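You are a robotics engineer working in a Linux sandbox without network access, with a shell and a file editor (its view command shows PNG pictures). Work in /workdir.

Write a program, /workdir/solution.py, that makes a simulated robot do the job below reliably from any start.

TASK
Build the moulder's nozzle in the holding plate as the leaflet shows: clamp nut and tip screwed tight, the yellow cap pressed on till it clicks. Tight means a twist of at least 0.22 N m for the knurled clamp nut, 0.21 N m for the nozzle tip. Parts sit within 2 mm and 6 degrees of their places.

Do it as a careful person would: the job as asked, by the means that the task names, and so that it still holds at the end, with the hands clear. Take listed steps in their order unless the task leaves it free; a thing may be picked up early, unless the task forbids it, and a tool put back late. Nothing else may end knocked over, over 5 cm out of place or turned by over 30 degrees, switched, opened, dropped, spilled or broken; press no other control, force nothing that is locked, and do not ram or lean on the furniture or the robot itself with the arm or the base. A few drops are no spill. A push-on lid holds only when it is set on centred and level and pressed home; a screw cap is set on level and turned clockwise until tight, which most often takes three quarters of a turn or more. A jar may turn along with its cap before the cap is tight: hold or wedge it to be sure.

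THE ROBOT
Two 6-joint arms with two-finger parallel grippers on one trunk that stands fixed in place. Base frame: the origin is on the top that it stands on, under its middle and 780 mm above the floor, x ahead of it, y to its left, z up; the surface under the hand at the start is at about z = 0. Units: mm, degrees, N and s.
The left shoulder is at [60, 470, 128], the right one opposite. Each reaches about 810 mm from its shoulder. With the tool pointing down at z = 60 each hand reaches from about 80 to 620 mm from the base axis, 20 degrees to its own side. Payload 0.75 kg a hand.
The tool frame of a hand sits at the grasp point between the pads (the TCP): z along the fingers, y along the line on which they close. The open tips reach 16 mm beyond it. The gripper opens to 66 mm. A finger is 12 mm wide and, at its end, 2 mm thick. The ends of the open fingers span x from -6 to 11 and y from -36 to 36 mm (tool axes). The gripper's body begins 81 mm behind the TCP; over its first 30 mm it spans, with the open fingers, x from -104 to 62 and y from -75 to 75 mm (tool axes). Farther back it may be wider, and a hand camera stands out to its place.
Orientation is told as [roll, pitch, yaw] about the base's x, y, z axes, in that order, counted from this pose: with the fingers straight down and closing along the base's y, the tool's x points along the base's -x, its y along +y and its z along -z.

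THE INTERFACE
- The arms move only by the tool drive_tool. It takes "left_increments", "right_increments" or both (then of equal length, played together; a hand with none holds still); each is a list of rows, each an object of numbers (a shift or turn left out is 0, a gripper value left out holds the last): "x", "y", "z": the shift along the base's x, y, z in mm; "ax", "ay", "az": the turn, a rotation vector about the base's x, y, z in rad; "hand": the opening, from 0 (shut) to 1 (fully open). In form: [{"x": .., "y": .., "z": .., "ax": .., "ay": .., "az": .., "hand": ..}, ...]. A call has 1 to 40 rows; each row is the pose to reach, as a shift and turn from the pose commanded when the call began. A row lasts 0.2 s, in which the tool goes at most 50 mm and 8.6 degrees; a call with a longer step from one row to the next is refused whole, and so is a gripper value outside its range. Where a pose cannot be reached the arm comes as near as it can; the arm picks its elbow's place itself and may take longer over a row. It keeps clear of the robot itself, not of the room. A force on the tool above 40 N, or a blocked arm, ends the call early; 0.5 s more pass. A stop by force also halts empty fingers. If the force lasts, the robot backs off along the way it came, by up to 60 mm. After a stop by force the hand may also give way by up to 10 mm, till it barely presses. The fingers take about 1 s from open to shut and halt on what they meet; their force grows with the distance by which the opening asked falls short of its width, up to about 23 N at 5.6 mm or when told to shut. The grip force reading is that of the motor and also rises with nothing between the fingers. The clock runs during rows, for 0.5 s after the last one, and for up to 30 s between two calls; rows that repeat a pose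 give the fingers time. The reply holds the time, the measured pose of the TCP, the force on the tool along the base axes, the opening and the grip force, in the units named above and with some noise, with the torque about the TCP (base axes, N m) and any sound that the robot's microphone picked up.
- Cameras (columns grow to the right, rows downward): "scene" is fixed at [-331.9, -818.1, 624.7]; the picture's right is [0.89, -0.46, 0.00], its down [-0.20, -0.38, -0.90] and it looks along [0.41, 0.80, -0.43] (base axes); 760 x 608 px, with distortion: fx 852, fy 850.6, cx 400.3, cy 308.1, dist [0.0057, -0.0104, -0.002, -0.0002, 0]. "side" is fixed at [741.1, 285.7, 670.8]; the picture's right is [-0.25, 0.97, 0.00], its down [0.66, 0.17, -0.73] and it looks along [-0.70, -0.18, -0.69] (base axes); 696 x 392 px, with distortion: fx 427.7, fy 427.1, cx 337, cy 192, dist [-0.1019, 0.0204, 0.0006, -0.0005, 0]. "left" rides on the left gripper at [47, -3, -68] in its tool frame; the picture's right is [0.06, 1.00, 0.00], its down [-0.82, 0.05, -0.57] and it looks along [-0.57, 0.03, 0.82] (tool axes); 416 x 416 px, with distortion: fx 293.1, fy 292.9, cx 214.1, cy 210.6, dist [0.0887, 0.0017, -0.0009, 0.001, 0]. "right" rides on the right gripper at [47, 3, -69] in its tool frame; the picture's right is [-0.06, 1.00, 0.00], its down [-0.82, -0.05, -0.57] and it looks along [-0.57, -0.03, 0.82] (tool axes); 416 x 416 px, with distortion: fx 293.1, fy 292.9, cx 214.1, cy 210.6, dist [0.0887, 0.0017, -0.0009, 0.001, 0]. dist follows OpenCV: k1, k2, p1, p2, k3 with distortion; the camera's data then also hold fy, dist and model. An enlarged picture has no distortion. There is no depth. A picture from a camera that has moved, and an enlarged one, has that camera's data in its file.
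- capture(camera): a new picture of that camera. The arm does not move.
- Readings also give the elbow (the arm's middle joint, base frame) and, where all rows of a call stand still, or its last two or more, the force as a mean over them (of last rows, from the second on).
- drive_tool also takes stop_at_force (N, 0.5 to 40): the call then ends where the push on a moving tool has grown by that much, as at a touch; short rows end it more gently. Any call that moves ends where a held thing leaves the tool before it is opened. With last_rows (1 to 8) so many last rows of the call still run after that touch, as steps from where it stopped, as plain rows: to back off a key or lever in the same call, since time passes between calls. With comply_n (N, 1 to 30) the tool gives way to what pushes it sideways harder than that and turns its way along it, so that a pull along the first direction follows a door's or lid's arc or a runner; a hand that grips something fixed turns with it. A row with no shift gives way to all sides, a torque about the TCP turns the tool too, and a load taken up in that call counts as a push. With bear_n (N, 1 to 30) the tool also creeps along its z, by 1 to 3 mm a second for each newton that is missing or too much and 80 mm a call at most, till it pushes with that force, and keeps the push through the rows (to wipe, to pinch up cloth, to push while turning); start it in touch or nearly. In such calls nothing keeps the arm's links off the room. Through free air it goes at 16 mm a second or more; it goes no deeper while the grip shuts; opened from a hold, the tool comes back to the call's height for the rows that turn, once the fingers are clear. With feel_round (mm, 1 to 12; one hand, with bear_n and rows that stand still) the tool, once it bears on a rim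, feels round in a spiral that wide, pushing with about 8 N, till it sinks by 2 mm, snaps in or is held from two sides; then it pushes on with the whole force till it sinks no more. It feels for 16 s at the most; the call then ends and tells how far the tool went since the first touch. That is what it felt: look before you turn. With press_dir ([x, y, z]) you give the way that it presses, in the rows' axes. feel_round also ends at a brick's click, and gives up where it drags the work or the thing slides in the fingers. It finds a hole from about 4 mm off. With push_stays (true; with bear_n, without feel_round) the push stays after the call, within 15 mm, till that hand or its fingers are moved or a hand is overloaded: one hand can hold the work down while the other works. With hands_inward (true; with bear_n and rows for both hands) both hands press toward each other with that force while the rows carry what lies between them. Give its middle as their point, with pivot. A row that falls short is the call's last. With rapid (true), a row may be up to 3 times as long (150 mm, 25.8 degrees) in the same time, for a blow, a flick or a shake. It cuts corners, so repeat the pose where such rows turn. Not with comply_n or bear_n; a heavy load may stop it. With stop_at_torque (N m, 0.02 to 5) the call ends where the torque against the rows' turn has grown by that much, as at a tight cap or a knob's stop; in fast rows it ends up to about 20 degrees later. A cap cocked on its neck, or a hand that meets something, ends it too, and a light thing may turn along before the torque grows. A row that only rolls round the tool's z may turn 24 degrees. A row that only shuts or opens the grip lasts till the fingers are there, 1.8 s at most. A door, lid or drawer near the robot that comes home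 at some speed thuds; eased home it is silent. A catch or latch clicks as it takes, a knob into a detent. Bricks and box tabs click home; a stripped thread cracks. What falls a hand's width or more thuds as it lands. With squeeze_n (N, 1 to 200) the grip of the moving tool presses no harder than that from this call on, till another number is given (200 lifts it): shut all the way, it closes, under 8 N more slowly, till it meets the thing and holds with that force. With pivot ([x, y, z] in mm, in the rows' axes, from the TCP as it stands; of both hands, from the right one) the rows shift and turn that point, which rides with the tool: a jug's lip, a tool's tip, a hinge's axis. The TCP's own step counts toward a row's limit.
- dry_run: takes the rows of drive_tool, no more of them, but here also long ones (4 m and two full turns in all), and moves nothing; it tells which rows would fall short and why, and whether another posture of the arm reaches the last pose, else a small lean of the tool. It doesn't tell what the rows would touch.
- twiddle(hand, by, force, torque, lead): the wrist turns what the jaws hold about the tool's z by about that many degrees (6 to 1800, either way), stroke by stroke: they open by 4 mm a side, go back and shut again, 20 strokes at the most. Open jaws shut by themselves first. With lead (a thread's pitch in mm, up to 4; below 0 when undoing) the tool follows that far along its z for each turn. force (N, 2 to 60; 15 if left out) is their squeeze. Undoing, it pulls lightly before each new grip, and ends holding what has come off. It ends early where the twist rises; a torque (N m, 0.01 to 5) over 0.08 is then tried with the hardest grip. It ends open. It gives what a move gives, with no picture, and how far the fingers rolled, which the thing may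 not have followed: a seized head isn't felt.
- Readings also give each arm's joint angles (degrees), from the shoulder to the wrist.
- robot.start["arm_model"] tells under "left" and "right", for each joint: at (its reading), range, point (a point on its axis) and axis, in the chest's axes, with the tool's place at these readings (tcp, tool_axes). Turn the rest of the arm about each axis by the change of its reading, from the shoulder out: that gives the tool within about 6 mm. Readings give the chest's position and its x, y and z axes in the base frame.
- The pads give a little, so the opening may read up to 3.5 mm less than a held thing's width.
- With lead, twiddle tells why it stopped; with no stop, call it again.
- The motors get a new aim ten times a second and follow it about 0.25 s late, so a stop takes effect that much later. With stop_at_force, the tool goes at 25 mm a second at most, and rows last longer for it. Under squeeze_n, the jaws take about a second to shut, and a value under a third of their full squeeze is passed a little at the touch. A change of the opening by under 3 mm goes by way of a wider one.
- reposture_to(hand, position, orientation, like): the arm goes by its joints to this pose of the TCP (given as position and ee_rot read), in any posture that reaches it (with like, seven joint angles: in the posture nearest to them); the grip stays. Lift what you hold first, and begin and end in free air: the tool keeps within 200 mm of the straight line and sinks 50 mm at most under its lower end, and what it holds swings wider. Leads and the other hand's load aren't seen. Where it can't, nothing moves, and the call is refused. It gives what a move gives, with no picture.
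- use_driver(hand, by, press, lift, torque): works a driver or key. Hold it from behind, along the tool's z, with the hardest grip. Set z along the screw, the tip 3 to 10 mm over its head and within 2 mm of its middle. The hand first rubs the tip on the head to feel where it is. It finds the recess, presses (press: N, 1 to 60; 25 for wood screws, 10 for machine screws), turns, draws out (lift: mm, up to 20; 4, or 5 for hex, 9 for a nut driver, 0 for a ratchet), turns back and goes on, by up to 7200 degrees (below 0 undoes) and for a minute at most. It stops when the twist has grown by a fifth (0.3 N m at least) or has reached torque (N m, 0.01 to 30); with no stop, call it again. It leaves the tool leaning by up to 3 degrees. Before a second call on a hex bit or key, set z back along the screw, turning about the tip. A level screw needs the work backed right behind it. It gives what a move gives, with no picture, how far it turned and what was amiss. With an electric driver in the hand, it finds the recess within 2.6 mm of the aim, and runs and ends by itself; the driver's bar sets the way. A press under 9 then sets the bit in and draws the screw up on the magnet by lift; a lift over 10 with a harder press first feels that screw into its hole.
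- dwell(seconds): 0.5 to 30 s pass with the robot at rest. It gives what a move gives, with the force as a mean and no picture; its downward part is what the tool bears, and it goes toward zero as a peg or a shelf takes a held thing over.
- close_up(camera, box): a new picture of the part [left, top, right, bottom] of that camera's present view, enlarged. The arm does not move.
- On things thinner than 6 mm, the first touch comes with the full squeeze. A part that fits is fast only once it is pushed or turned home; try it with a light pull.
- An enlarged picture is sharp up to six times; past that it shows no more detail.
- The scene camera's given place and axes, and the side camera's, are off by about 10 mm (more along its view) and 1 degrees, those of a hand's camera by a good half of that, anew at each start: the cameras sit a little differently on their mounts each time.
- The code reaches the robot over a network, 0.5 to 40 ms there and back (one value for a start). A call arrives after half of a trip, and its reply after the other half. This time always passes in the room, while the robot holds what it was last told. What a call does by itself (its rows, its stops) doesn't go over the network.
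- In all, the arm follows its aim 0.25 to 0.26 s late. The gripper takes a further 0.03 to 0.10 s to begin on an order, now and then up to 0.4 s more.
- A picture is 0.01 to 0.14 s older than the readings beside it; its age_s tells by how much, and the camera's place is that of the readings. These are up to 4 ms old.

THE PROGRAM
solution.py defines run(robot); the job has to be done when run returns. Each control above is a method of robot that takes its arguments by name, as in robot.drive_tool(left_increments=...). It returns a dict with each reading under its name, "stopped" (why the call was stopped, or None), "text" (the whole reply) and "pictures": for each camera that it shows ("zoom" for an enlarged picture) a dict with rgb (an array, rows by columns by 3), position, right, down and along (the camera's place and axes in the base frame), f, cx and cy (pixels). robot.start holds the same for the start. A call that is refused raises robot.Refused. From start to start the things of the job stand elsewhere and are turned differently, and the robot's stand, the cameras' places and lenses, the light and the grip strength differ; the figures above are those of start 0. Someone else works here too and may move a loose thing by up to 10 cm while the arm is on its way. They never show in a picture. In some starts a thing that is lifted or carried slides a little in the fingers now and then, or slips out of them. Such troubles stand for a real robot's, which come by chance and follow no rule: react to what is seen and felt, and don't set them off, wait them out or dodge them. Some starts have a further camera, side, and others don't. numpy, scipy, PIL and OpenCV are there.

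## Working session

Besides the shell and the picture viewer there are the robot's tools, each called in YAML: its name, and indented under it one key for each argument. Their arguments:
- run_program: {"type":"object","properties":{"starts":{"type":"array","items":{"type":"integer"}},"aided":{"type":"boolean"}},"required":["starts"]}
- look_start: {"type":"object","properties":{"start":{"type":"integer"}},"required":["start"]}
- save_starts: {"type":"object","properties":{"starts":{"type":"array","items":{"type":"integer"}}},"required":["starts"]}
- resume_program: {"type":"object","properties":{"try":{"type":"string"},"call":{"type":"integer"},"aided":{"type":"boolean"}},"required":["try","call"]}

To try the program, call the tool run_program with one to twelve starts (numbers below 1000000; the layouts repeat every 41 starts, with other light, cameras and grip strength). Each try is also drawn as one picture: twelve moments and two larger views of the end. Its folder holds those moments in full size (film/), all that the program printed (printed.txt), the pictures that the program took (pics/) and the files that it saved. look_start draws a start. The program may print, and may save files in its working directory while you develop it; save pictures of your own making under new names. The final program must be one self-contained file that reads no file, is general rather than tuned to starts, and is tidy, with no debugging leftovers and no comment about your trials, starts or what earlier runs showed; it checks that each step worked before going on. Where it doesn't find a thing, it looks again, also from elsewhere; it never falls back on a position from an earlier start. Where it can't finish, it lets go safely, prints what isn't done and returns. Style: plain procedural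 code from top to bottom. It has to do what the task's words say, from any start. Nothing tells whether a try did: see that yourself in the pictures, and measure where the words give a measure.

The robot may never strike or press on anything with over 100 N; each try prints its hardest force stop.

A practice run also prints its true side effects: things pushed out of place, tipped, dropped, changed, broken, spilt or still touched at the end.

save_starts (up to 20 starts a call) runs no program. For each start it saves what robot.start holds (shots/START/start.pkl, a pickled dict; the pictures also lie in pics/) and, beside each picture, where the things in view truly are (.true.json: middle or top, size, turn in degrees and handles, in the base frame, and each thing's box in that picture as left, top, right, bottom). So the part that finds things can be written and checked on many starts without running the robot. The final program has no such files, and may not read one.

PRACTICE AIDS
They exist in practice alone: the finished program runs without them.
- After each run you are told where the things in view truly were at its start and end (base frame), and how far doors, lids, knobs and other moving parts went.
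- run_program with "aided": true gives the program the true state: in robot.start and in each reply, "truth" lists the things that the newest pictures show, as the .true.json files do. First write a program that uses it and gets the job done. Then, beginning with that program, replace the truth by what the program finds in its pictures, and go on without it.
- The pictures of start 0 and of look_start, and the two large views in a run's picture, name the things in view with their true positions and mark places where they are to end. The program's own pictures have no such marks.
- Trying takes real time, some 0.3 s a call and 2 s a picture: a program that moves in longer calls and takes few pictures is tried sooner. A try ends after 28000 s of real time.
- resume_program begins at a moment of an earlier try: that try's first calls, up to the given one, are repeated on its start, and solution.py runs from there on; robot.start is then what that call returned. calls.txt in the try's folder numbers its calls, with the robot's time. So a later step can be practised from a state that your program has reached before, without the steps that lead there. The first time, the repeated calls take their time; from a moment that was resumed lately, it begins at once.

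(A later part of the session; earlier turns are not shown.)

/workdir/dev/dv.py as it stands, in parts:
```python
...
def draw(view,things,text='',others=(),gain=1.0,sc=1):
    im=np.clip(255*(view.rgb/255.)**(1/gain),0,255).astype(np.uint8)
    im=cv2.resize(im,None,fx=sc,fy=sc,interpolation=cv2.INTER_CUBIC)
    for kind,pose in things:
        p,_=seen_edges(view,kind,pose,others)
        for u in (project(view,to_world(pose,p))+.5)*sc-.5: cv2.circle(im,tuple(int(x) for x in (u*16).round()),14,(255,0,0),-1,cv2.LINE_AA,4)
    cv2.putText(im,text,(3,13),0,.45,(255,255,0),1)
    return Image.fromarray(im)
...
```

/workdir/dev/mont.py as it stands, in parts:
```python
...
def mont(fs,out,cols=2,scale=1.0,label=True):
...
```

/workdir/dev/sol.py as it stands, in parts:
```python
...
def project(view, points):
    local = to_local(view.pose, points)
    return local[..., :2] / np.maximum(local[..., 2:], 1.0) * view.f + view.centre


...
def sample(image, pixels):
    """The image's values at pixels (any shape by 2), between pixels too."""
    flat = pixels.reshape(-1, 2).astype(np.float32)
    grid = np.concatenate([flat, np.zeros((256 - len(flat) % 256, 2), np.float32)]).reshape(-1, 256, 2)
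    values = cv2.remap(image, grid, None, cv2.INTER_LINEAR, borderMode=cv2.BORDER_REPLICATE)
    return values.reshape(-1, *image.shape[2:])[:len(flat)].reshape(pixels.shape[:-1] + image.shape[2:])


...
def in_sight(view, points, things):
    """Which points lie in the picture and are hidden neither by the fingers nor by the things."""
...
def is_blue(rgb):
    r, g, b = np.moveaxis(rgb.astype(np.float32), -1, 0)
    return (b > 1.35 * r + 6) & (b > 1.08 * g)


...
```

```bash
cd /workdir && cat dev/build.py dev/h.py dev/x.py dev/t_e1.py dev/dv.py dev/mont.py dev/truth.py
```

```text
import glob,sys
src=''.join(open(f).read() for f in sorted(glob.glob('/workdir/src/*.py')))
open('/workdir/dev/sol.py','w').write(src)
if len(sys.argv)>1:
    tail='' if sys.argv[1]=='final' else '\n\n'+open('/workdir/dev/h.py').read()+''.join(open(f).read() for f in sys.argv[1:])
    open('/workdir/solution.py','w').write(src.rstrip('\n')+'\n'+tail)
import pickle, time, os, sys, glob, traceback
sys.path.insert(0,'/workdir/dev')
np.set_printoptions(precision=2,suppress=True,linewidth=200)
class Counted:
    def __init__(s,robot,n=0): s.r=robot; s.n=n; s.start=robot.start; s.Refused=robot.Refused; s.t=robot.start.get('t',0)
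    def __getattr__(s,name):
        f=getattr(s.r,name)
        def call(**k):
            out=f(**k); s.n+=1; s.t=out.get('t',s.t); s.last=out
            if name not in('capture','close_up'):
                with open('replies.txt','a') as g:
                    hs=[h for h in('left','right') if h+'_increments' in k or k.get('hand')==h]
                    print(s.n,s.t,name,{a:(len(b) if a.endswith('ments') else b) for a,b in k.items()},*[(out.get(h+'_position'),out.get(h+'_ee_rot'),out.get(h+'_force'),out.get(h+'_torque'),out.get(h+'_grip_width')) for h in hs],out.get('stopped'),[l for l in out['text'].split('\n') if not l.startswith(('t:','left_','right_','chest','truth','left joints allow','right joints allow'))],file=g)
            return out
        return call
RB=None
def log(*a):
    with open('log.txt','a') as f: print(f'[{RB.n} {RB.t:.0f}s]',*[round(float(x),2) if isinstance(x,(float,np.floating)) else x for x in a],file=f)
def checkpoint(job,name):
    r=job.robot; take_readings(job,r.dwell(seconds=.5)); job.robot=None
    pickle.dump((r.n,r.t,job),open(f'ck_{r.n}.pkl','wb')); job.robot=r; log('CHECKPOINT',name)
def begin(robot):
    global RB
    RB=Counted(robot); return RB
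def restore(robot):
    global RB
    s=os.getcwd().split('start')[-1]
    for f in sorted(glob.glob(f'/workdir/runs/*_start{s}/ck_*.pkl'),reverse=True):
        n,t,job=pickle.load(open(f,'rb'))
        if abs(t-robot.start['t'])<.15:
            RB=job.robot=Counted(robot,n); take_readings(job,robot.start); log('restored',f); return job
    raise Exception('no checkpoint at %s'%robot.start['t'])
def start_no(): return int(os.getcwd().split('start')[-1])
def save_fit(view,things,text='',others=()):
    im=np.clip(255*(view.rgb/255.)**.75,0,255).astype(np.uint8)
    for kind,pose in things:
        p,_=seen_edges(view,kind,pose,[o for o in list(others)+list(things) if o[1] is not pose])
        for u in project(view,to_world(pose,p)): cv2.circle(im,tuple(int(x) for x in (u*16).round()),14,(255,0,0),-1,cv2.LINE_AA,4)
    cv2.putText(im,f'{RB.n} {text}',(3,410),0,.45,(255,255,0),1); os.makedirs('fits',exist_ok=True)
    cv2.imwrite(f'fits/{RB.n:04d}_{len(os.listdir("fits")):03d}.jpg',im[...,::-1])
def true_things():
    import truth
    out=[]
    for t in truth.things(start_no()%41):
        for k in KINDS:
            if k.name==t['name']:
                R=turn(Z*t['yaw']*DEG); out.append((k,(np.array(t['centre'],float)-R@np.array([0,{'heater band':4,'sensor ring':5}.get(k.name,0),k.height/2]),R)))
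    return out
def travel(job,arm,pose,high=180):
    now=tool_pose(arm); way=[]
    a=(now[0]*[1,1,0]+Z*max(high,now[0][2]),now[1]); b=(pose[0]*[1,1,0]+Z*max(high,pose[0][2]),pose[1])
    way=straight_way(arm,now,a,25)+joint_way(arm,readings_for(arm,a),readings_for(arm,b))+straight_way(arm,b,pose,25)
    if not follow(job,[(arm,way)]): log('STOP',job.reply['stopped'])
def pick(job,arm,kind,pose,yaw,tipz,squeeze=200,xo=2.8):
    A=hand_axes(yaw); g=(pose[0]+Z*tipz-A@[xo,0,16],A)
    travel(job,arm,shifted(g,Z*(kind.height-tipz+25)))
    v=close_view(job,arm,pose[0]+Z*(kind.height-8),kind.radius+18)
    p,sh=fit(kind,pose,[v],(4,4,1.5,0,0,3)); save_fit(v,[(kind,p)],f'{sh:.2f}'); log(kind.name,'seen',p[0]-pose[0],sh); pose=p
    g=(pose[0]+Z*tipz-A@[xo,0,16],A)
    set_fingers(job,arm,2*kind.radius+20)
    glide(job,arm,g,6); n=RB.n; ok=settle(job,arm,g,Z*14,(1.2,1.3)); log(' settle',ok,RB.n-n,tool_pose(arm)[0]-g[0])
    set_fingers(job,arm,0,squeeze_n=squeeze); log(' grip',arm.opening,job.reply[arm.side+'_finger_force'])
    held=chain(inverse(tool_pose(arm)),pose)
    glide(job,arm,shifted(g,30*Z),8)
    return inhand(job,arm,kind,held)
def inhand(job,arm,kind,held):
    pose=chain(tool_pose(arm),held)
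    v=close_view(job,arm,to_world(pose,Z*max(kind.height/2,kind.height-35)),kind.radius+(14 if kind is not BODY else 45))
    p,sh=fit(kind,pose,[v],(1.5,1,1.5,2,4,6),axes=v.tool[1],tolerance=.12); save_fit(v,[(kind,p)],f'{sh:.2f}')
    new=chain(inverse(v.tool),p); log(' inhand',new[0],new[0]-held[0],turn_between(held[1],new[1])/DEG,sh,arm.opening); VS.append((kind.name,v,p))
    return new
VS=[]
def over(job,arm,held,place,yaw):
    A=hand_axes(yaw); A=swing(A@held[1][:,2],Z)@A
    return (place-A@held[0],A)
def tr(name):
    return [(t['centre'],t.get('tilt'),t['yaw']) for t in RB.last.get('truth',[]) if t['name']==name]
def extra(job): return [l for l in job.reply['text'].split('\n') if not l.startswith(('t:','left','right','chest','truth'))]
def run(robot):
    robot=begin(robot)
    job=SimpleNamespace(robot=robot,arms=[new_arm(robot.start,s) for s in('left','right')])
    take_readings(job,robot.start)
    for a in job.arms: a.aim=a.q
    L,R=job.arms; views=[]
    Rp=[(300,-60,195,0,20),(150,0,200,0,25),(130,-150,220,0,30),(170,-300,220,0,30),(330,-310,220,0,25),(340,-170,220,20,25),(290,-200,190,70,0),(310,-150,200,125,0),(300,-120,200,180,0),(230,-40,190,130,0)]
    Lp=[(300,230,220,0,25),(150,300,220,0,30),(130,150,220,0,30),(170,40,200,0,25),(320,90,200,0,20),(340,400,220,-20,25),(290,470,200,-70,0),(310,330,200,-125,0),(330,260,200,-180,0),(230,400,190,-130,0)]
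    for r,l in zip(Rp,Lp):
        ways=[(a,joint_way(a,a.q,readings_for(a,(np.array(p[:3],float),hand_axes(p[3]*DEG,p[4]*DEG))))) for a,p in((R,r),(L,l))]
        follow(job,ways)
        views+=[wide_view(job,a) for a,w in ways]
    log(calibrate(job,views),L.errors/DEG,L.mount[0],R.errors/DEG,R.mount[0]); job.cal=None
    follow(job,[(R,joint_way(R,R.q,readings_for(R,(np.array([280,-330,230.]),hand_axes(1.)))))])
    checkpoint(job,'calibrated')
    rec=[]
    def note(tag): rec.append((tag,job.reply['t'],L.aim.copy(),L.q.copy(),L.force.copy()))
    rng=np.random.default_rng(0)
    for i in range(5):
        pose=(np.array([290,20,170.])+rng.normal(size=3)*[10,10,6],hand_axes(-1.))
        play(job,[(L,joint_way(L,L.aim,readings_for(L,pose)))]); note('move')
        for d in(.5,1,2,4): take_readings(job,robot.dwell(seconds=d)); note('dwell')
        for n in(1,5,10): play(job,[(L,[L.aim]*n)]); note('rows')
    for j in (0,1,2,4):
        for sg in [1]*7+[-1]*12:
            play(job,[(L,[L.aim+np.eye(6)[j]*sg*(.3 if j==1 else .15)*DEG])]); note(f'j{j+1}')
    pickle.dump(rec,open('rec.pkl','wb'))
import sys,pickle,time; sys.path.insert(0,'/workdir/dev')
from sol import *
import sol, truth
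from mont import mont
from PIL import Image
np.set_printoptions(precision=2,suppress=True,linewidth=170)
BYNAME={k.name:k for k in KINDS}
def draw(view,things,text='',others=(),gain=1.0,sc=1):
    im=np.clip(255*(view.rgb/255.)**(1/gain),0,255).astype(np.uint8)
    im=cv2.resize(im,None,fx=sc,fy=sc,interpolation=cv2.INTER_CUBIC)
    for kind,pose in things:
        p,_=seen_edges(view,kind,pose,others)
        for u in (project(view,to_world(pose,p))+.5)*sc-.5: cv2.circle(im,tuple(int(x) for x in (u*16).round()),14,(255,0,0),-1,cv2.LINE_AA,4)
    cv2.putText(im,text,(3,13),0,.45,(255,255,0),1)
    return Image.fromarray(im)
def true_pose(t):
    k=BYNAME[t['name']]; R=turn(Z*t['yaw']*DEG); c=np.array(t['centre'],float)
    return c-R@np.array([0,{'heater band':4,'sensor ring':5}.get(k.name,0),k.height/2]),R
import sys
from PIL import Image, ImageDraw
def mont(fs,out,cols=2,scale=1.0,label=True):
    ims=[Image.open(f).convert('RGB') if isinstance(f,str) else f for f in fs]
    w=int(max(i.size[0] for i in ims)*scale);h=int(max(i.size[1] for i in ims)*scale)
    rows=(len(ims)+cols-1)//cols
    M=Image.new('RGB',(w*cols,h*rows))
    for k,i in enumerate(ims):
        i=i.resize((int(i.size[0]*scale),int(i.size[1]*scale)),Image.LANCZOS)
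        if label and isinstance(fs[k],str): ImageDraw.Draw(i).text((2,2),'/'.join(fs[k].split('/')[-3:]).replace('pics/',''),fill=(255,255,0))
        M.paste(i,(w*(k%cols),h*(k//cols)))
    M.save(out)
if __name__=='__main__':
    mont(sys.argv[4:],sys.argv[1],int(sys.argv[2]),float(sys.argv[3]))
import json,glob,sys
def things(s):
    out=[]
    for f in sorted(glob.glob(f'/workdir/shots/{s}/pics/*.true.json')):
        for t in json.load(open(f))['things']:
            if not any(o['name']==t['name'] and o['centre']==t['centre'] for o in out):
                out.append(t)
    return out
if __name__=='__main__':
    for s in sys.argv[1:]:
        print('start',s)
        for t in sorted(things(s),key=lambda t:t['name']):
            print('  ',{k:v for k,v in t.items() if k!='box'})
```

```bash
cd /workdir && cat dev/t_e3.py dev/t_e4.py dev/t_e5.py dev/boxes.py; ls runs | head -80; du -sh runs shots; df -h . | tail -1
```

```text
def run(robot):
    job=restore(robot); L,R=job.arms; T=true_things(); get=lambda k:[p for kk,p in T if kk is k]
    plate=get(PLATE)[0]; body=get(BODY)[0]
    travel(job,L,(np.array([250,400,220.]),hand_axes(0)))
    by=heading(body[1][:,0]); py=heading(plate[1][:,0])
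    held=pick(job,R,BODY,body,1.,100)
    A=hand_axes(1.); yaw=1.+wrap(py-heading((A@held[1])[:,0]),np.pi/3)
    g=over(job,R,held,plate[0]+Z*60,yaw); travel(job,R,g,180)
    v=close_view(job,R,plate[0]+Z*30,70); p,sh=fit(PLATE,plate,[v],(3,3,1.5,.5,.5,2),others=[(BODY,chain(v.tool,held))]); log('plate',p[0]-plate[0],sh); save_fit(v,[(PLATE,p),(BODY,chain(v.tool,held))])
    held=inhand(job,R,BODY,held); yaw=1.+wrap(heading(p[1][:,0])-heading((A@held[1])[:,0]),np.pi/3)
    g=over(job,R,held,p[0]+Z*36,yaw); glide(job,R,g,5); n=RB.n
    log('settle',settle(job,R,g,Z*14,point=held[0]),RB.n-n,to_world(tool_pose(R),held[0])-p[0])
    for z in (6,12,18,24):
        follow(job,[(R,straight_way(R,tool_pose(R),shifted(g,-z*Z),3))],touching=True); log('down',to_world(tool_pose(R),held[0])-p[0],R.force,extra(job))
    set_fingers(job,R,60); glide(job,R,shifted(g,40*Z),8)
    body=(p[0]+Z*20,p[1]); v=close_view(job,R,body[0]+Z*120,30); b,sh=fit(BODY,body,[v],(2,2,1.5,.5,.5,1)); save_fit(v,[(BODY,b)]); log('body',b[0]-body[0],sh,tr('nozzle body'))
    job.body=b; job.plate=p
    travel(job,R,(np.array([280,-330,230.]),hand_axes(1.)))
    for kind,pose in [(FILTER,get(FILTER)[0])]+[(ELEMENT,e) for e in sorted(get(ELEMENT),key=lambda e:-e[0][1])]:
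        arm=L if pose[0][1]>0 else R; yaw=-1. if arm is L else 1.
        if arm is R and tool_pose(L)[0][1]<200: travel(job,L,(np.array([250,400,220.]),hand_axes(0)))
        held=pick(job,arm,kind,pose,0.,7)
        g=over(job,arm,held,b[0]+Z*150,yaw); travel(job,arm,g,180)
        held=inhand(job,arm,kind,held)
        v=close_view(job,arm,b[0]+Z*120,30); m,sh=fit(BODY,b,[v],(2,2,1.5,.5,.5,1),others=[(kind,chain(v.tool,held))]); save_fit(v,[(BODY,m)]); log(' mouth',m[0]-b[0],sh)
        g=over(job,arm,held,m[0]+Z*131.5,yaw); glide(job,arm,g,5); n=RB.n
        log(' settle',settle(job,arm,g,Z*14,point=held[0]),RB.n-n,to_world(tool_pose(arm),held[0])-m[0])
        follow(job,[(arm,straight_way(arm,tool_pose(arm),shifted(g,-9*Z),3))],touching=True); log(' down',to_world(tool_pose(arm),held[0])-m[0],arm.force,extra(job))
        set_fingers(job,arm,40); log(' open',extra(job)); glide(job,arm,shifted(g,30*Z),8)
        v=close_view(job,arm,b[0]+Z*120,30); save_fit(v,[]); log(' ',tr(kind.name))
    travel(job,R,(np.array([280,-330,230.]),hand_axes(1.)))
    checkpoint(job,'filled'); pickle.dump(VS,open('vs.pkl','wb'))
def run(robot):
    job=restore(robot); L,R=job.arms; T=true_things(); get=lambda k:[p for kk,p in T if kk is k]
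    b=job.body; R.aim=R.q
    follow(job,[(R,joint_way(R,R.q,readings_for(R,(np.array([280,-330,230.]),hand_axes(1.))))[1:])])
    want=heading(job.plate[1][:,1]); want=wrap(want-0,np.pi); log('want',want/DEG)
    bands=get(BAND); arm=L
    for kind,pose,seat,tipz in ((INSULATOR,get(INSULATOR)[0],18,2.5),(BAND,bands[0],27,10),(BAND,bands[1],47,8),(SENSOR,get(SENSOR)[0],67,2.5),(BAND,bands[2],76,8),(NUT,get(NUT)[0],96,3)):
        yaw=-1.; y0=0
        if kind in(BAND,SENSOR): y0=wrap(heading(pose[1][:,1])+.8,np.pi)-.8
        held=pick(job,arm,kind,pose,y0,tipz,xo=0 if kind is NUT else 2.8)
        def yw(): return -1. if kind not in(BAND,SENSOR) else wrap(want-heading((DOWN@held[1])[:,1])+1.08)-1.08
        g=over(job,arm,held,b[0]+Z*145,yw()); travel(job,arm,g,180)
        held=inhand(job,arm,kind,held)
        v=close_view(job,arm,b[0]+Z*110,40); m,sh=fit(BODY,b,[v],(2,2,1.5,.5,.5,1),others=[(kind,chain(v.tool,held))]); save_fit(v,[(BODY,m),(kind,chain(v.tool,held))]); log(' mouth',m[0]-b[0],sh,yw()/DEG)
        top=to_world(m,Z*128); m=(top-128*Z,b[1])
        g=over(job,arm,held,m[0]+Z*131.5,yw()); glide(job,arm,g,4); n=RB.n
        log(' settle',settle(job,arm,g,Z*12,point=held[0]),RB.n-n,to_world(tool_pose(arm),held[0])-m[0])
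        low=over(job,arm,held,m[0]+Z*(seat+1 if kind is not NUT else 112),yw()); low=shifted(low,Z*max(0,74-low[0][2]))
        follow(job,[(arm,straight_way(arm,g,low,4))],touching=True); log(' down',to_world(tool_pose(arm),held[0])-m[0],arm.force,extra(job))
        if kind is NUT:
            play(job,[(arm,[arm.aim]*8)],bear_n=5); log(' bear',to_world(tool_pose(arm),held[0])-m[0],arm.force,extra(job))
            v=close_view(job,arm,b[0]+Z*100,50); save_fit(v,[]); log(' ',tr(kind.name)); job.held=held
            checkpoint(job,'nut on')
            for k in range(3):
                take_readings(job,job.robot.twiddle(hand=arm.side,by=720,force=15,torque=.35,lead=2)); log(' twiddle',to_world(tool_pose(arm),held[0])-m[0],arm.opening,job.reply['stopped'],extra(job),[k for k in job.reply if not k.startswith(('left','right'))])
                v=wide_view(job,arm); save_fit(v,[]); log(' ',tr(kind.name),tr('holding plate'),tr('heater band'))
            arm.aim=arm.q
        set_fingers(job,arm,60); log(' open',extra(job))
        glide(job,arm,shifted(tool_pose(arm),25*Z),8)
        v=close_view(job,arm,b[0]+Z*seat,45); save_fit(v,[]); log(' ',tr(kind.name))
        glide(job,arm,(g[0]+15*Z,tool_pose(arm)[1]),12)
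    checkpoint(job,'nut'); pickle.dump(VS,open('vs.pkl','wb'))
def roll(job,arm,by,step=8,sink=0,**k):
    n=int(np.ceil(abs(by)/step)); p=arm_pose(arm,arm.aim)
    return play(job,[(arm,[arm_joints(arm,shifted(p,-Z*sink*(i+1)/n))+np.eye(6)[5]*by*DEG*(i+1)/n for i in range(n)])],**k)
def screw(job,arm,kind,b):
    stop=False; back=np.floor((arm.q[5]/DEG+160)/60)*60
    for s in range(9):
        set_fingers(job,arm,60); roll(job,arm,-back); set_fingers(job,arm,0,squeeze_n=9); log('grip',arm.opening,tool_pose(arm)[0]-b[0]); back=240
        ok=roll(job,arm,240,sink=1.,stop_at_torque=.13); tq=job.reply['left_torque'][2]; e=extra(job)
        v=wide_view(job,arm); log(tq,e,arm.opening,tr(kind.name),tool_pose(arm)[0]-b[0])
        if not ok or tq>.15: break
    set_fingers(job,arm,0,squeeze_n=200)
    for k in range(12):
        roll(job,arm,2,step=1); tq=job.reply['left_torque'][2]; e=extra(job); v=wide_view(job,arm); log(arm.aim[5]/DEG,arm.q[5]/DEG,tq,arm.opening,e,tr(kind.name),tr('holding plate'),tr('nozzle body'),[t[2] for t in tr('heater band')])
        if tq>.7: break
    roll(job,arm,-4); set_fingers(job,arm,60); glide(job,arm,(tool_pose(arm)[0]*[1,1,0]+[0,0,200],tool_pose(arm)[1]))
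def around_views(job,arm,name,pt,rad):
    for yaw,pitch,d in ((-1,-.5,150),(-.3,-.5,150),(-1.7,-.5,150)):
        A=hand_axes(yaw,pitch); cam=A@arm.mount[1]; p=pt-d*(cam@unit(np.array([0,-.35,1])))-A@arm.mount[0]
        follow(job,[(arm,joint_way(arm,arm.q,readings_for(arm,(p,A))))]); v=close_view(job,arm,pt,rad); VS.append((name,v,None)); save_fit(v,[])
def run(robot):
    job=restore(robot); L,R=job.arms; arm=L; b=job.body; T=true_things(); get=lambda k:[p for kk,p in T if kk is k]
    screw(job,arm,NUT,b)
    top=b[0]+[.5,1,0]
    for kind,pose,mouth,tipz,deep in ((SEAL,get(SEAL)[0],128,2.5,16),(TIP,get(TIP)[0],128,4,3),(CAP,get(CAP)[0],154,5,2)):
        y0=0
        if kind is TIP: y0=wrap(heading(pose[1][:,1]),np.pi/3)
        xo=0 if kind is TIP else 2.8
        if tool_pose(L)[0][1]<200: travel(job,L,(np.array([250,400,200.]),hand_axes(0)))
        held=pick(job,R,kind,pose,y0,tipz); spot=np.array([160,30,0.]); g=over(job,R,held,spot+10*Z,y0); travel(job,R,g,185)
        follow(job,[(R,straight_way(R,g,shifted(g,-10.5*Z),3))],touching=True); pose=chain(tool_pose(R),held); set_fingers(job,R,60); travel(job,R,(np.array([280,-330,200.]),hand_axes(0)))
        held=pick(job,arm,kind,pose,y0,tipz,xo=xo)
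        g=over(job,arm,held,top+Z*(mouth+14),-1.); travel(job,arm,g,180)
        held=inhand(job,arm,kind,held)
        g=over(job,arm,held,top+Z*(mouth+3.5),-1.); glide(job,arm,g,4); n=RB.n
        log(' settle',settle(job,arm,g,Z*10,point=held[0]),RB.n-n,to_world(tool_pose(arm),held[0])-top)
        follow(job,[(arm,straight_way(arm,g,shifted(g,-Z*(3.5+deep)),3))],touching=True); log(' down',to_world(tool_pose(arm),held[0])-top,arm.force,extra(job))
        if kind is not SEAL:
            play(job,[(arm,[arm.aim]*8)],bear_n=5); log(' bear',to_world(tool_pose(arm),held[0])-top,arm.force,extra(job))
            v=close_view(job,arm,b[0]+Z*130,40); save_fit(v,[]); log(' ',tr(kind.name)); arm.aim=arm.q
        if kind is TIP: screw(job,arm,TIP,b)
        if kind is CAP:
            for f in (10,15,20,25):
                play(job,[(arm,[arm.aim]*12)],bear_n=f); log(' bear',f,to_world(tool_pose(arm),held[0])-top,arm.force,extra(job),[k for k in job.reply if not k.startswith(('left','right'))])
                v=close_view(job,arm,b[0]+Z*150,40); save_fit(v,[]); log(' ',tr(kind.name)); arm.aim=arm.q
        set_fingers(job,arm,60); log(' open',extra(job))
        glide(job,arm,(g[0]*[1,1,0]+[0,0,205],tool_pose(arm)[1]),12)
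        around_views(job,arm,'stack '+kind.name,b[0]+Z*110,65); log(' ',tr(kind.name))
        pickle.dump(VS,open('vs.pkl','wb'))
    travel(job,L,(np.array([250,400,200.]),hand_axes(0)))
BOX=[((245,-194,0),(282,-150,4)),((251,-184,0),(277,-158,80)),((256,-215,70),(350,-125,165)),((26,-482,0),(300,-302,35)),((325,-560,0),(500,-215,130)),((106,296,0),(272,406,66)),((106,426,0),(272,536,66))]
004_start1
005_start1
006_start1
006_start27
006_start35
006_start7
007_start11
007_start12
007_start28
007_start33
008_start1
008_start16
008_start30
009_start14
009_start15
009_start17
009_start18
010_start0
010_start14
010_start15
010_start16
010_start18
010_start19
010_start2
010_start3
010_start30
010_start36
010_start4
010_start6
011_start3
012_start3
013_start3
014_start3
015_start3
016_start3
017_start3
018_start3
1.1G	runs
208M	shots
/dev/vda        252G  2.9G   79G   4% /
```

View /workdir/start0/pics/000_scene.png

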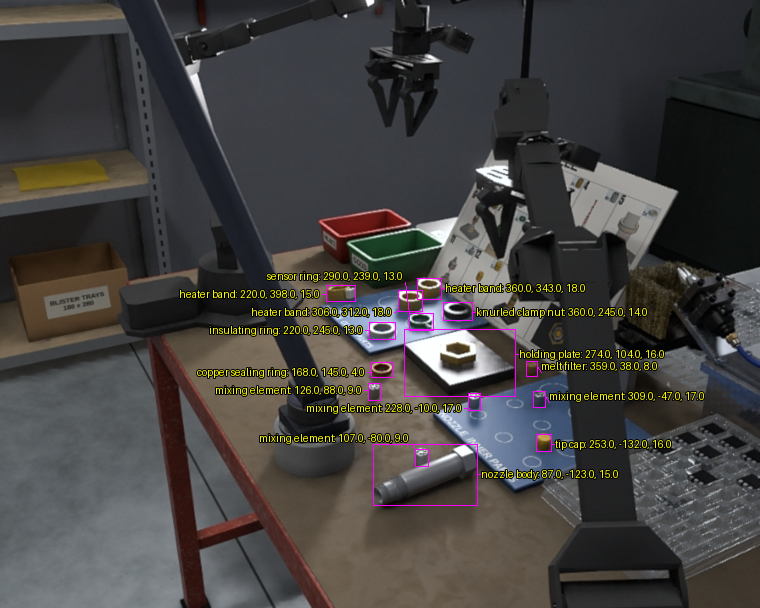

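```bash
cd /workdir && python3 dev/build.py && cat > dev/s1.py <<'E'
from dv import *
s=sys.argv[1]
arms,views,st=pickle.load(open(f'/workdir/runs/010_start{s}/cal.pkl','rb'))
mont([draw(v,[],str(i)) for i,v in enumerate(views)],'/workdir/dev/m1.png',5,.9)
E
cd dev && python3 s1.py 4 && python3 truth.py 4
```

```text
start 4
   {'name': 'copper sealing ring', 'centre': [398.0, -143.0, 10.0], 'size': [30.0, 29.0, 8.0], 'yaw': -180.0, 'tilt': 25, 'foot_top_z': [0.0, 20.0]}
   {'name': 'heater band', 'centre': [219.0, 245.0, 18.0], 'size': [40.0, 48.0, 20.0], 'yaw': 88.0, 'tilt': 0, 'foot_top_z': [8.0, 28.0]}
   {'name': 'heater band', 'centre': [288.0, 243.0, 18.0], 'size': [40.0, 48.0, 20.0], 'yaw': 0.0, 'tilt': 0, 'foot_top_z': [8.0, 28.0]}
   {'name': 'heater band', 'centre': [360.0, 243.0, 18.0], 'size': [40.0, 48.0, 20.0], 'yaw': 0.0, 'tilt': 0, 'foot_top_z': [8.0, 28.0]}
   {'name': 'holding plate', 'centre': [285.0, 0.0, 16.0], 'size': [140.0, 110.0, 32.0], 'yaw': -90.0, 'tilt': 0, 'foot_top_z': [0.0, 32.0]}
   {'name': 'insulating ring', 'centre': [216.0, 176.0, 13.0], 'size': [42.0, 40.0, 9.0], 'yaw': 47.0, 'tilt': 0, 'foot_top_z': [8.0, 17.0]}
   {'name': 'knurled clamp nut', 'centre': [360.0, 145.0, 14.0], 'size': [46.0, 44.0, 12.0], 'yaw': -90.0, 'tilt': 0, 'foot_top_z': [8.0, 20.0]}
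   {'name': 'melt filter', 'centre': [275.0, -101.0, 16.0], 'size': [16.0, 16.0, 16.0], 'yaw': 11.0, 'tilt': 0, 'foot_top_z': [8.0, 24.0]}
   {'name': 'mixing element', 'centre': [139.0, 35.0, 9.0], 'size': [16.0, 16.0, 18.0], 'yaw': 164.0, 'tilt': 0, 'foot_top_z': [0.0, 18.0]}
   {'name': 'mixing element', 'centre': [182.0, -149.0, 17.0], 'size': [16.0, 16.0, 18.0], 'yaw': -134.0, 'tilt': 0, 'foot_top_z': [8.0, 26.0]}
   {'name': 'mixing element', 'centre': [149.0, -203.0, 8.0], 'size': [16.0, 16.0, 18.0], 'yaw': -89.0, 'tilt': 90, 'foot_top_z': [-3.0, 19.0]}
   {'name': 'mixing element', 'centre': [344.0, -99.0, 17.0], 'size': [16.0, 16.0, 18.0], 'yaw': 173.0, 'tilt': 0, 'foot_top_z': [8.0, 26.0]}
   {'name': 'nozzle body', 'centre': [181.0, -27.0, 64.0], 'size': [32.0, 37.0, 128.0], 'yaw': -178.0, 'tilt': 0, 'foot_top_z': [0.0, 128.0]}
   {'name': 'nozzle tip', 'centre': [320.0, -194.0, 26.0], 'size': [32.0, 37.0, 36.0], 'yaw': -5.0, 'tilt': 0, 'foot_top_z': [8.0, 44.0]}
   {'name': 'sensor ring', 'centre': [243.0, 344.0, 5.0], 'size': [38.0, 48.0, 9.0], 'yaw': -175.0, 'tilt': 0, 'foot_top_z': [0.0, 9.0]}
   {'name': 'tip cap', 'centre': [117.0, -72.0, 8.0], 'size': [18.0, 18.0, 15.0], 'yaw': 120.0, 'tilt': 0, 'foot_top_z': [0.0, 15.0]}
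```

View /workdir/dev/m1.png

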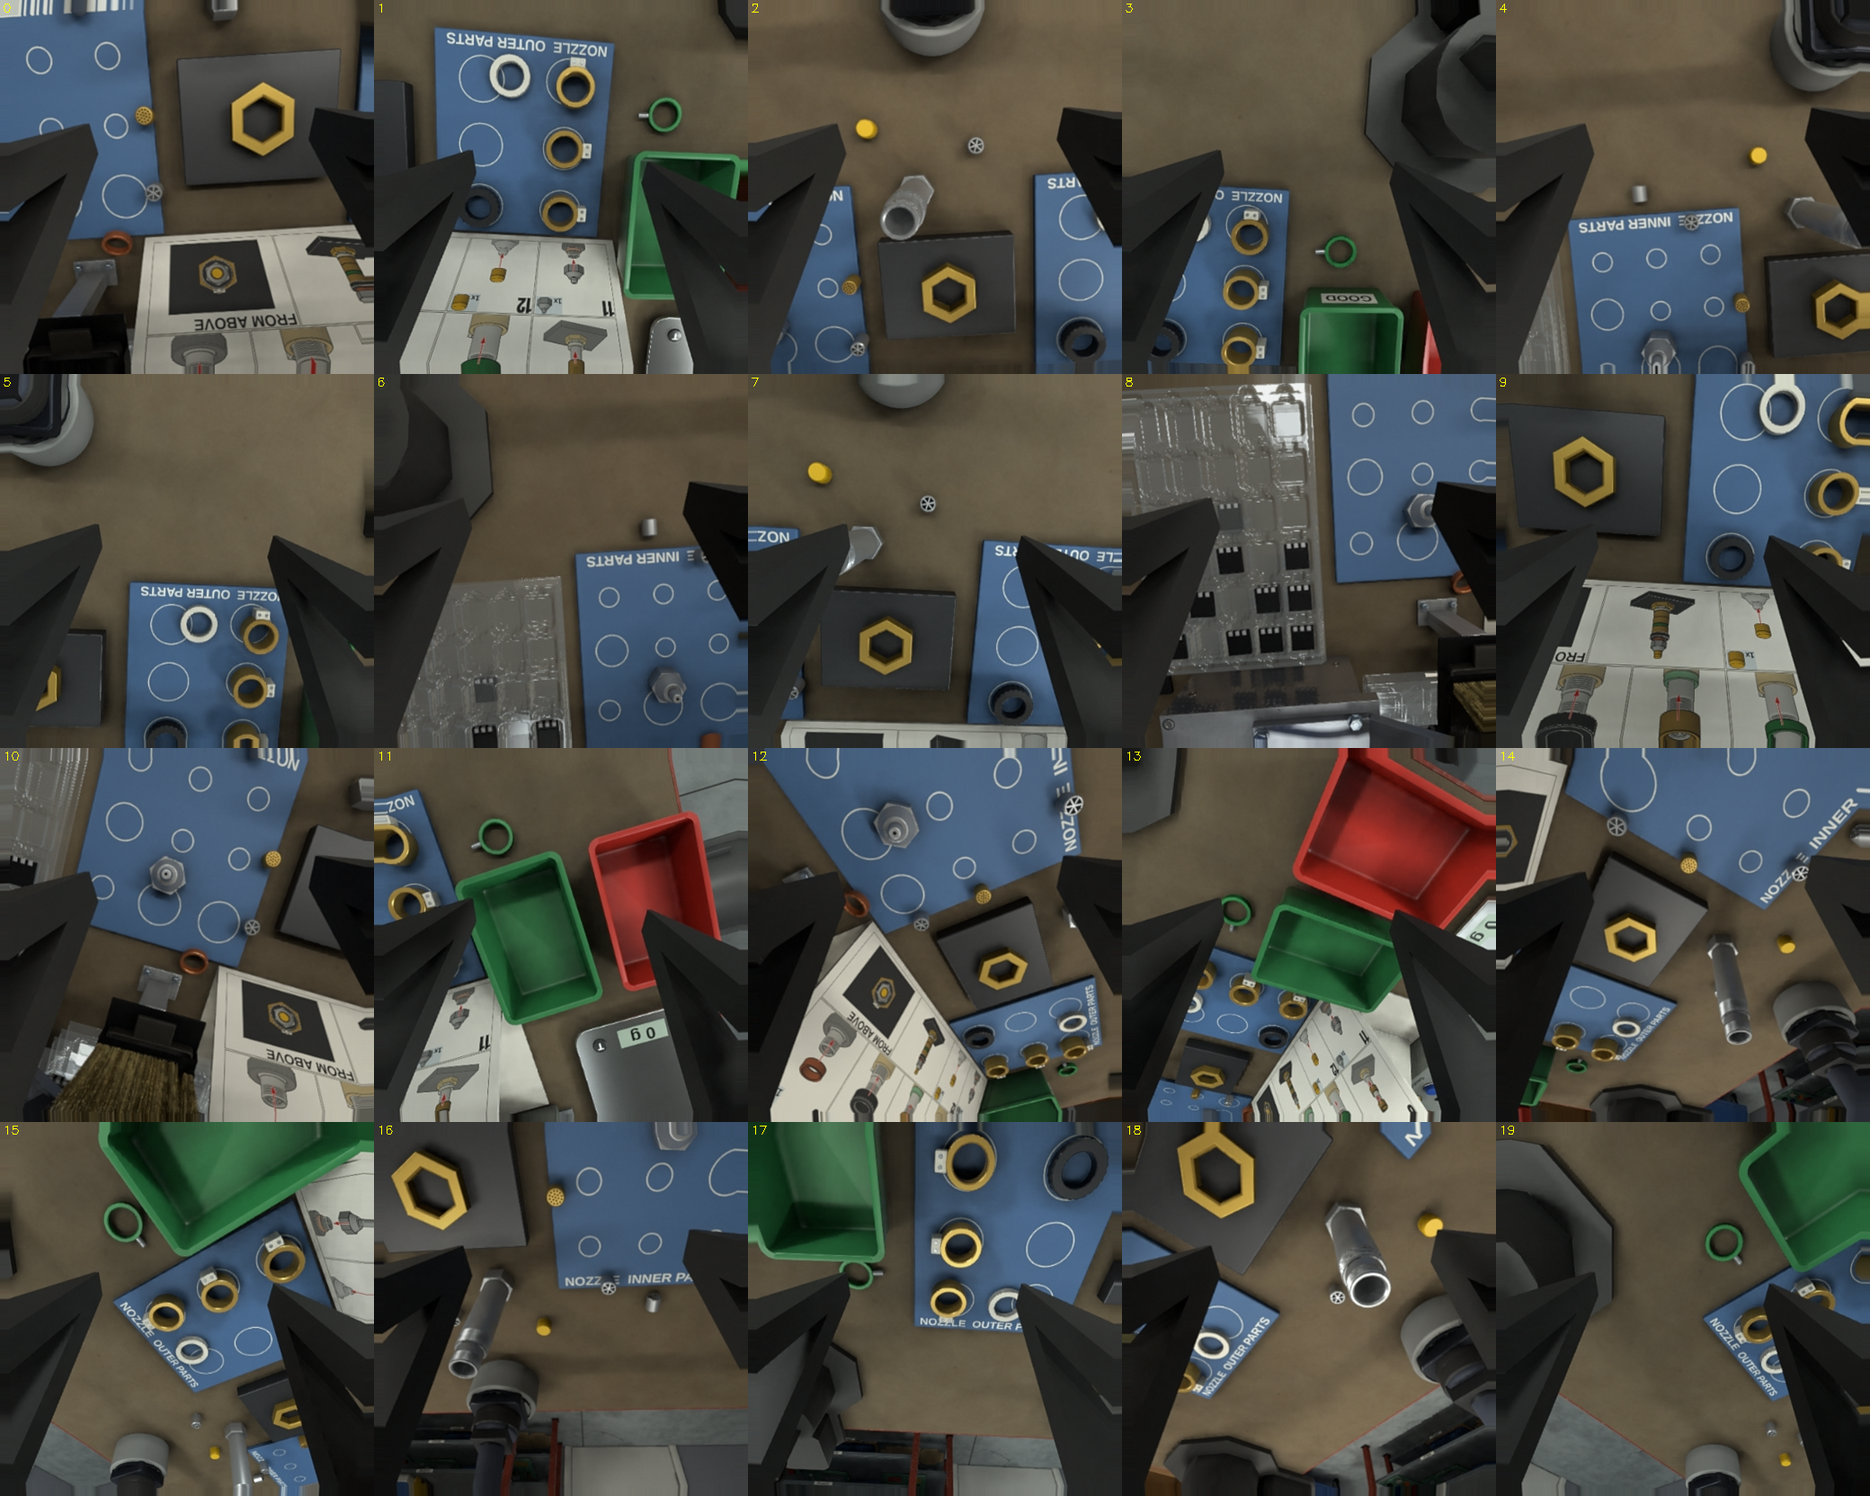

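```bash
cd /workdir/dev && cat > s2.py <<'E'
from dv import *
import glob
for s in (0,2,3,4,6,14,15,16,18,19,30,36):
    arms,views,st=pickle.load(open(f'/workdir/runs/010_start{s}/cal.pkl','rb'))
    out=[]
    for side in ('left','right'):
        m=[np.median(v.rgb[is_blue(v.rgb)],0) for v in views if v.arm.side==side and is_blue(v.rgb).mean()>.05]
        m=np.array(m); out+=[np.median(m,0),m[:,2].min(),m[:,2].max()]
        pts=np.array([[120,y,0] for y in range(-100,300,20)],float)
        t=[]
        for v in views:
            if v.arm.side==side:
                ok=in_sight(v,pts,[]); t+=list(sample(v.rgb,project(v,pts))[ok])
        out.append(np.median(t,0))
    print(s,*out)
mont([draw(pickle.load(open(f'/workdir/runs/010_start{s}/cal.pkl','rb'))[1][k],[],f'{s}') for s in (0,2,3,4,6,14,15,16,18,19,30,36) for k in (4,9)],'m1.png',6,.7)
E
python3 s2.py
```

```text
0 [52.5 69.  93. ] 69.0 100.0 [83. 70. 55.] [ 57.  74. 100.] 90.0 113.0 [97. 82. 65.]
2 [47. 66. 87.] 76.0 97.0 [73.  62.5 47. ] [ 58.  77. 101.] 87.0 119.0 [93. 79. 60.]
3 [52. 72. 99.] 85.0 118.0 [82. 71. 57.] [ 61.   83.5 115. ] 97.0 144.0 [103.  91.  74.]
4 [ 63.   89.5 117. ] 103.0 129.0 [96. 86. 67.] [ 68.  92. 120.] 107.0 130.0 [104.5  91.   70. ]
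6 [49.  63.5 84. ] 69.0 92.0 [80. 65. 49.] [57.5 75.5 98.5] 78.0 113.0 [93. 79. 61.]
14 [53. 72. 99.] 91.0 108.0 [78. 69. 56.] [ 59.   81.  112.5] 90.0 121.0 [79. 71. 58.]
15 [ 56.  77. 108.] 96.0 120.0 [93. 82. 68.] [ 60.   83.5 121. ] 100.0 128.0 [96. 85. 72.]
16 [44.  62.5 85. ] 77.0 97.0 [70. 62. 50.] [ 57.   78.5 110. ] 79.0 124.0 [85.  74.5 62. ]
18 [ 67.5  82.  103.5] 88.0 127.0 [98. 79. 58.] [ 84.5 106.5 138. ] 125.0 159.0 [128. 106.  82.]
19 [ 51.  72. 100.] 81.0 104.0 [84.5 75.5 61. ] [ 57.5  76.  104. ] 81.0 124.0 [91. 78. 62.]
30 [ 58.  80. 106.] 96.0 114.0 [90. 79. 61.] [ 79.  100.5 129.5] 122.0 147.0 [118.5  99.   75. ]
36 [49.5 66.  91. ] 72.0 102.0 [71. 60. 48.] [ 60.  80. 111.] 101.0 120.0 [86. 73. 60.]
```

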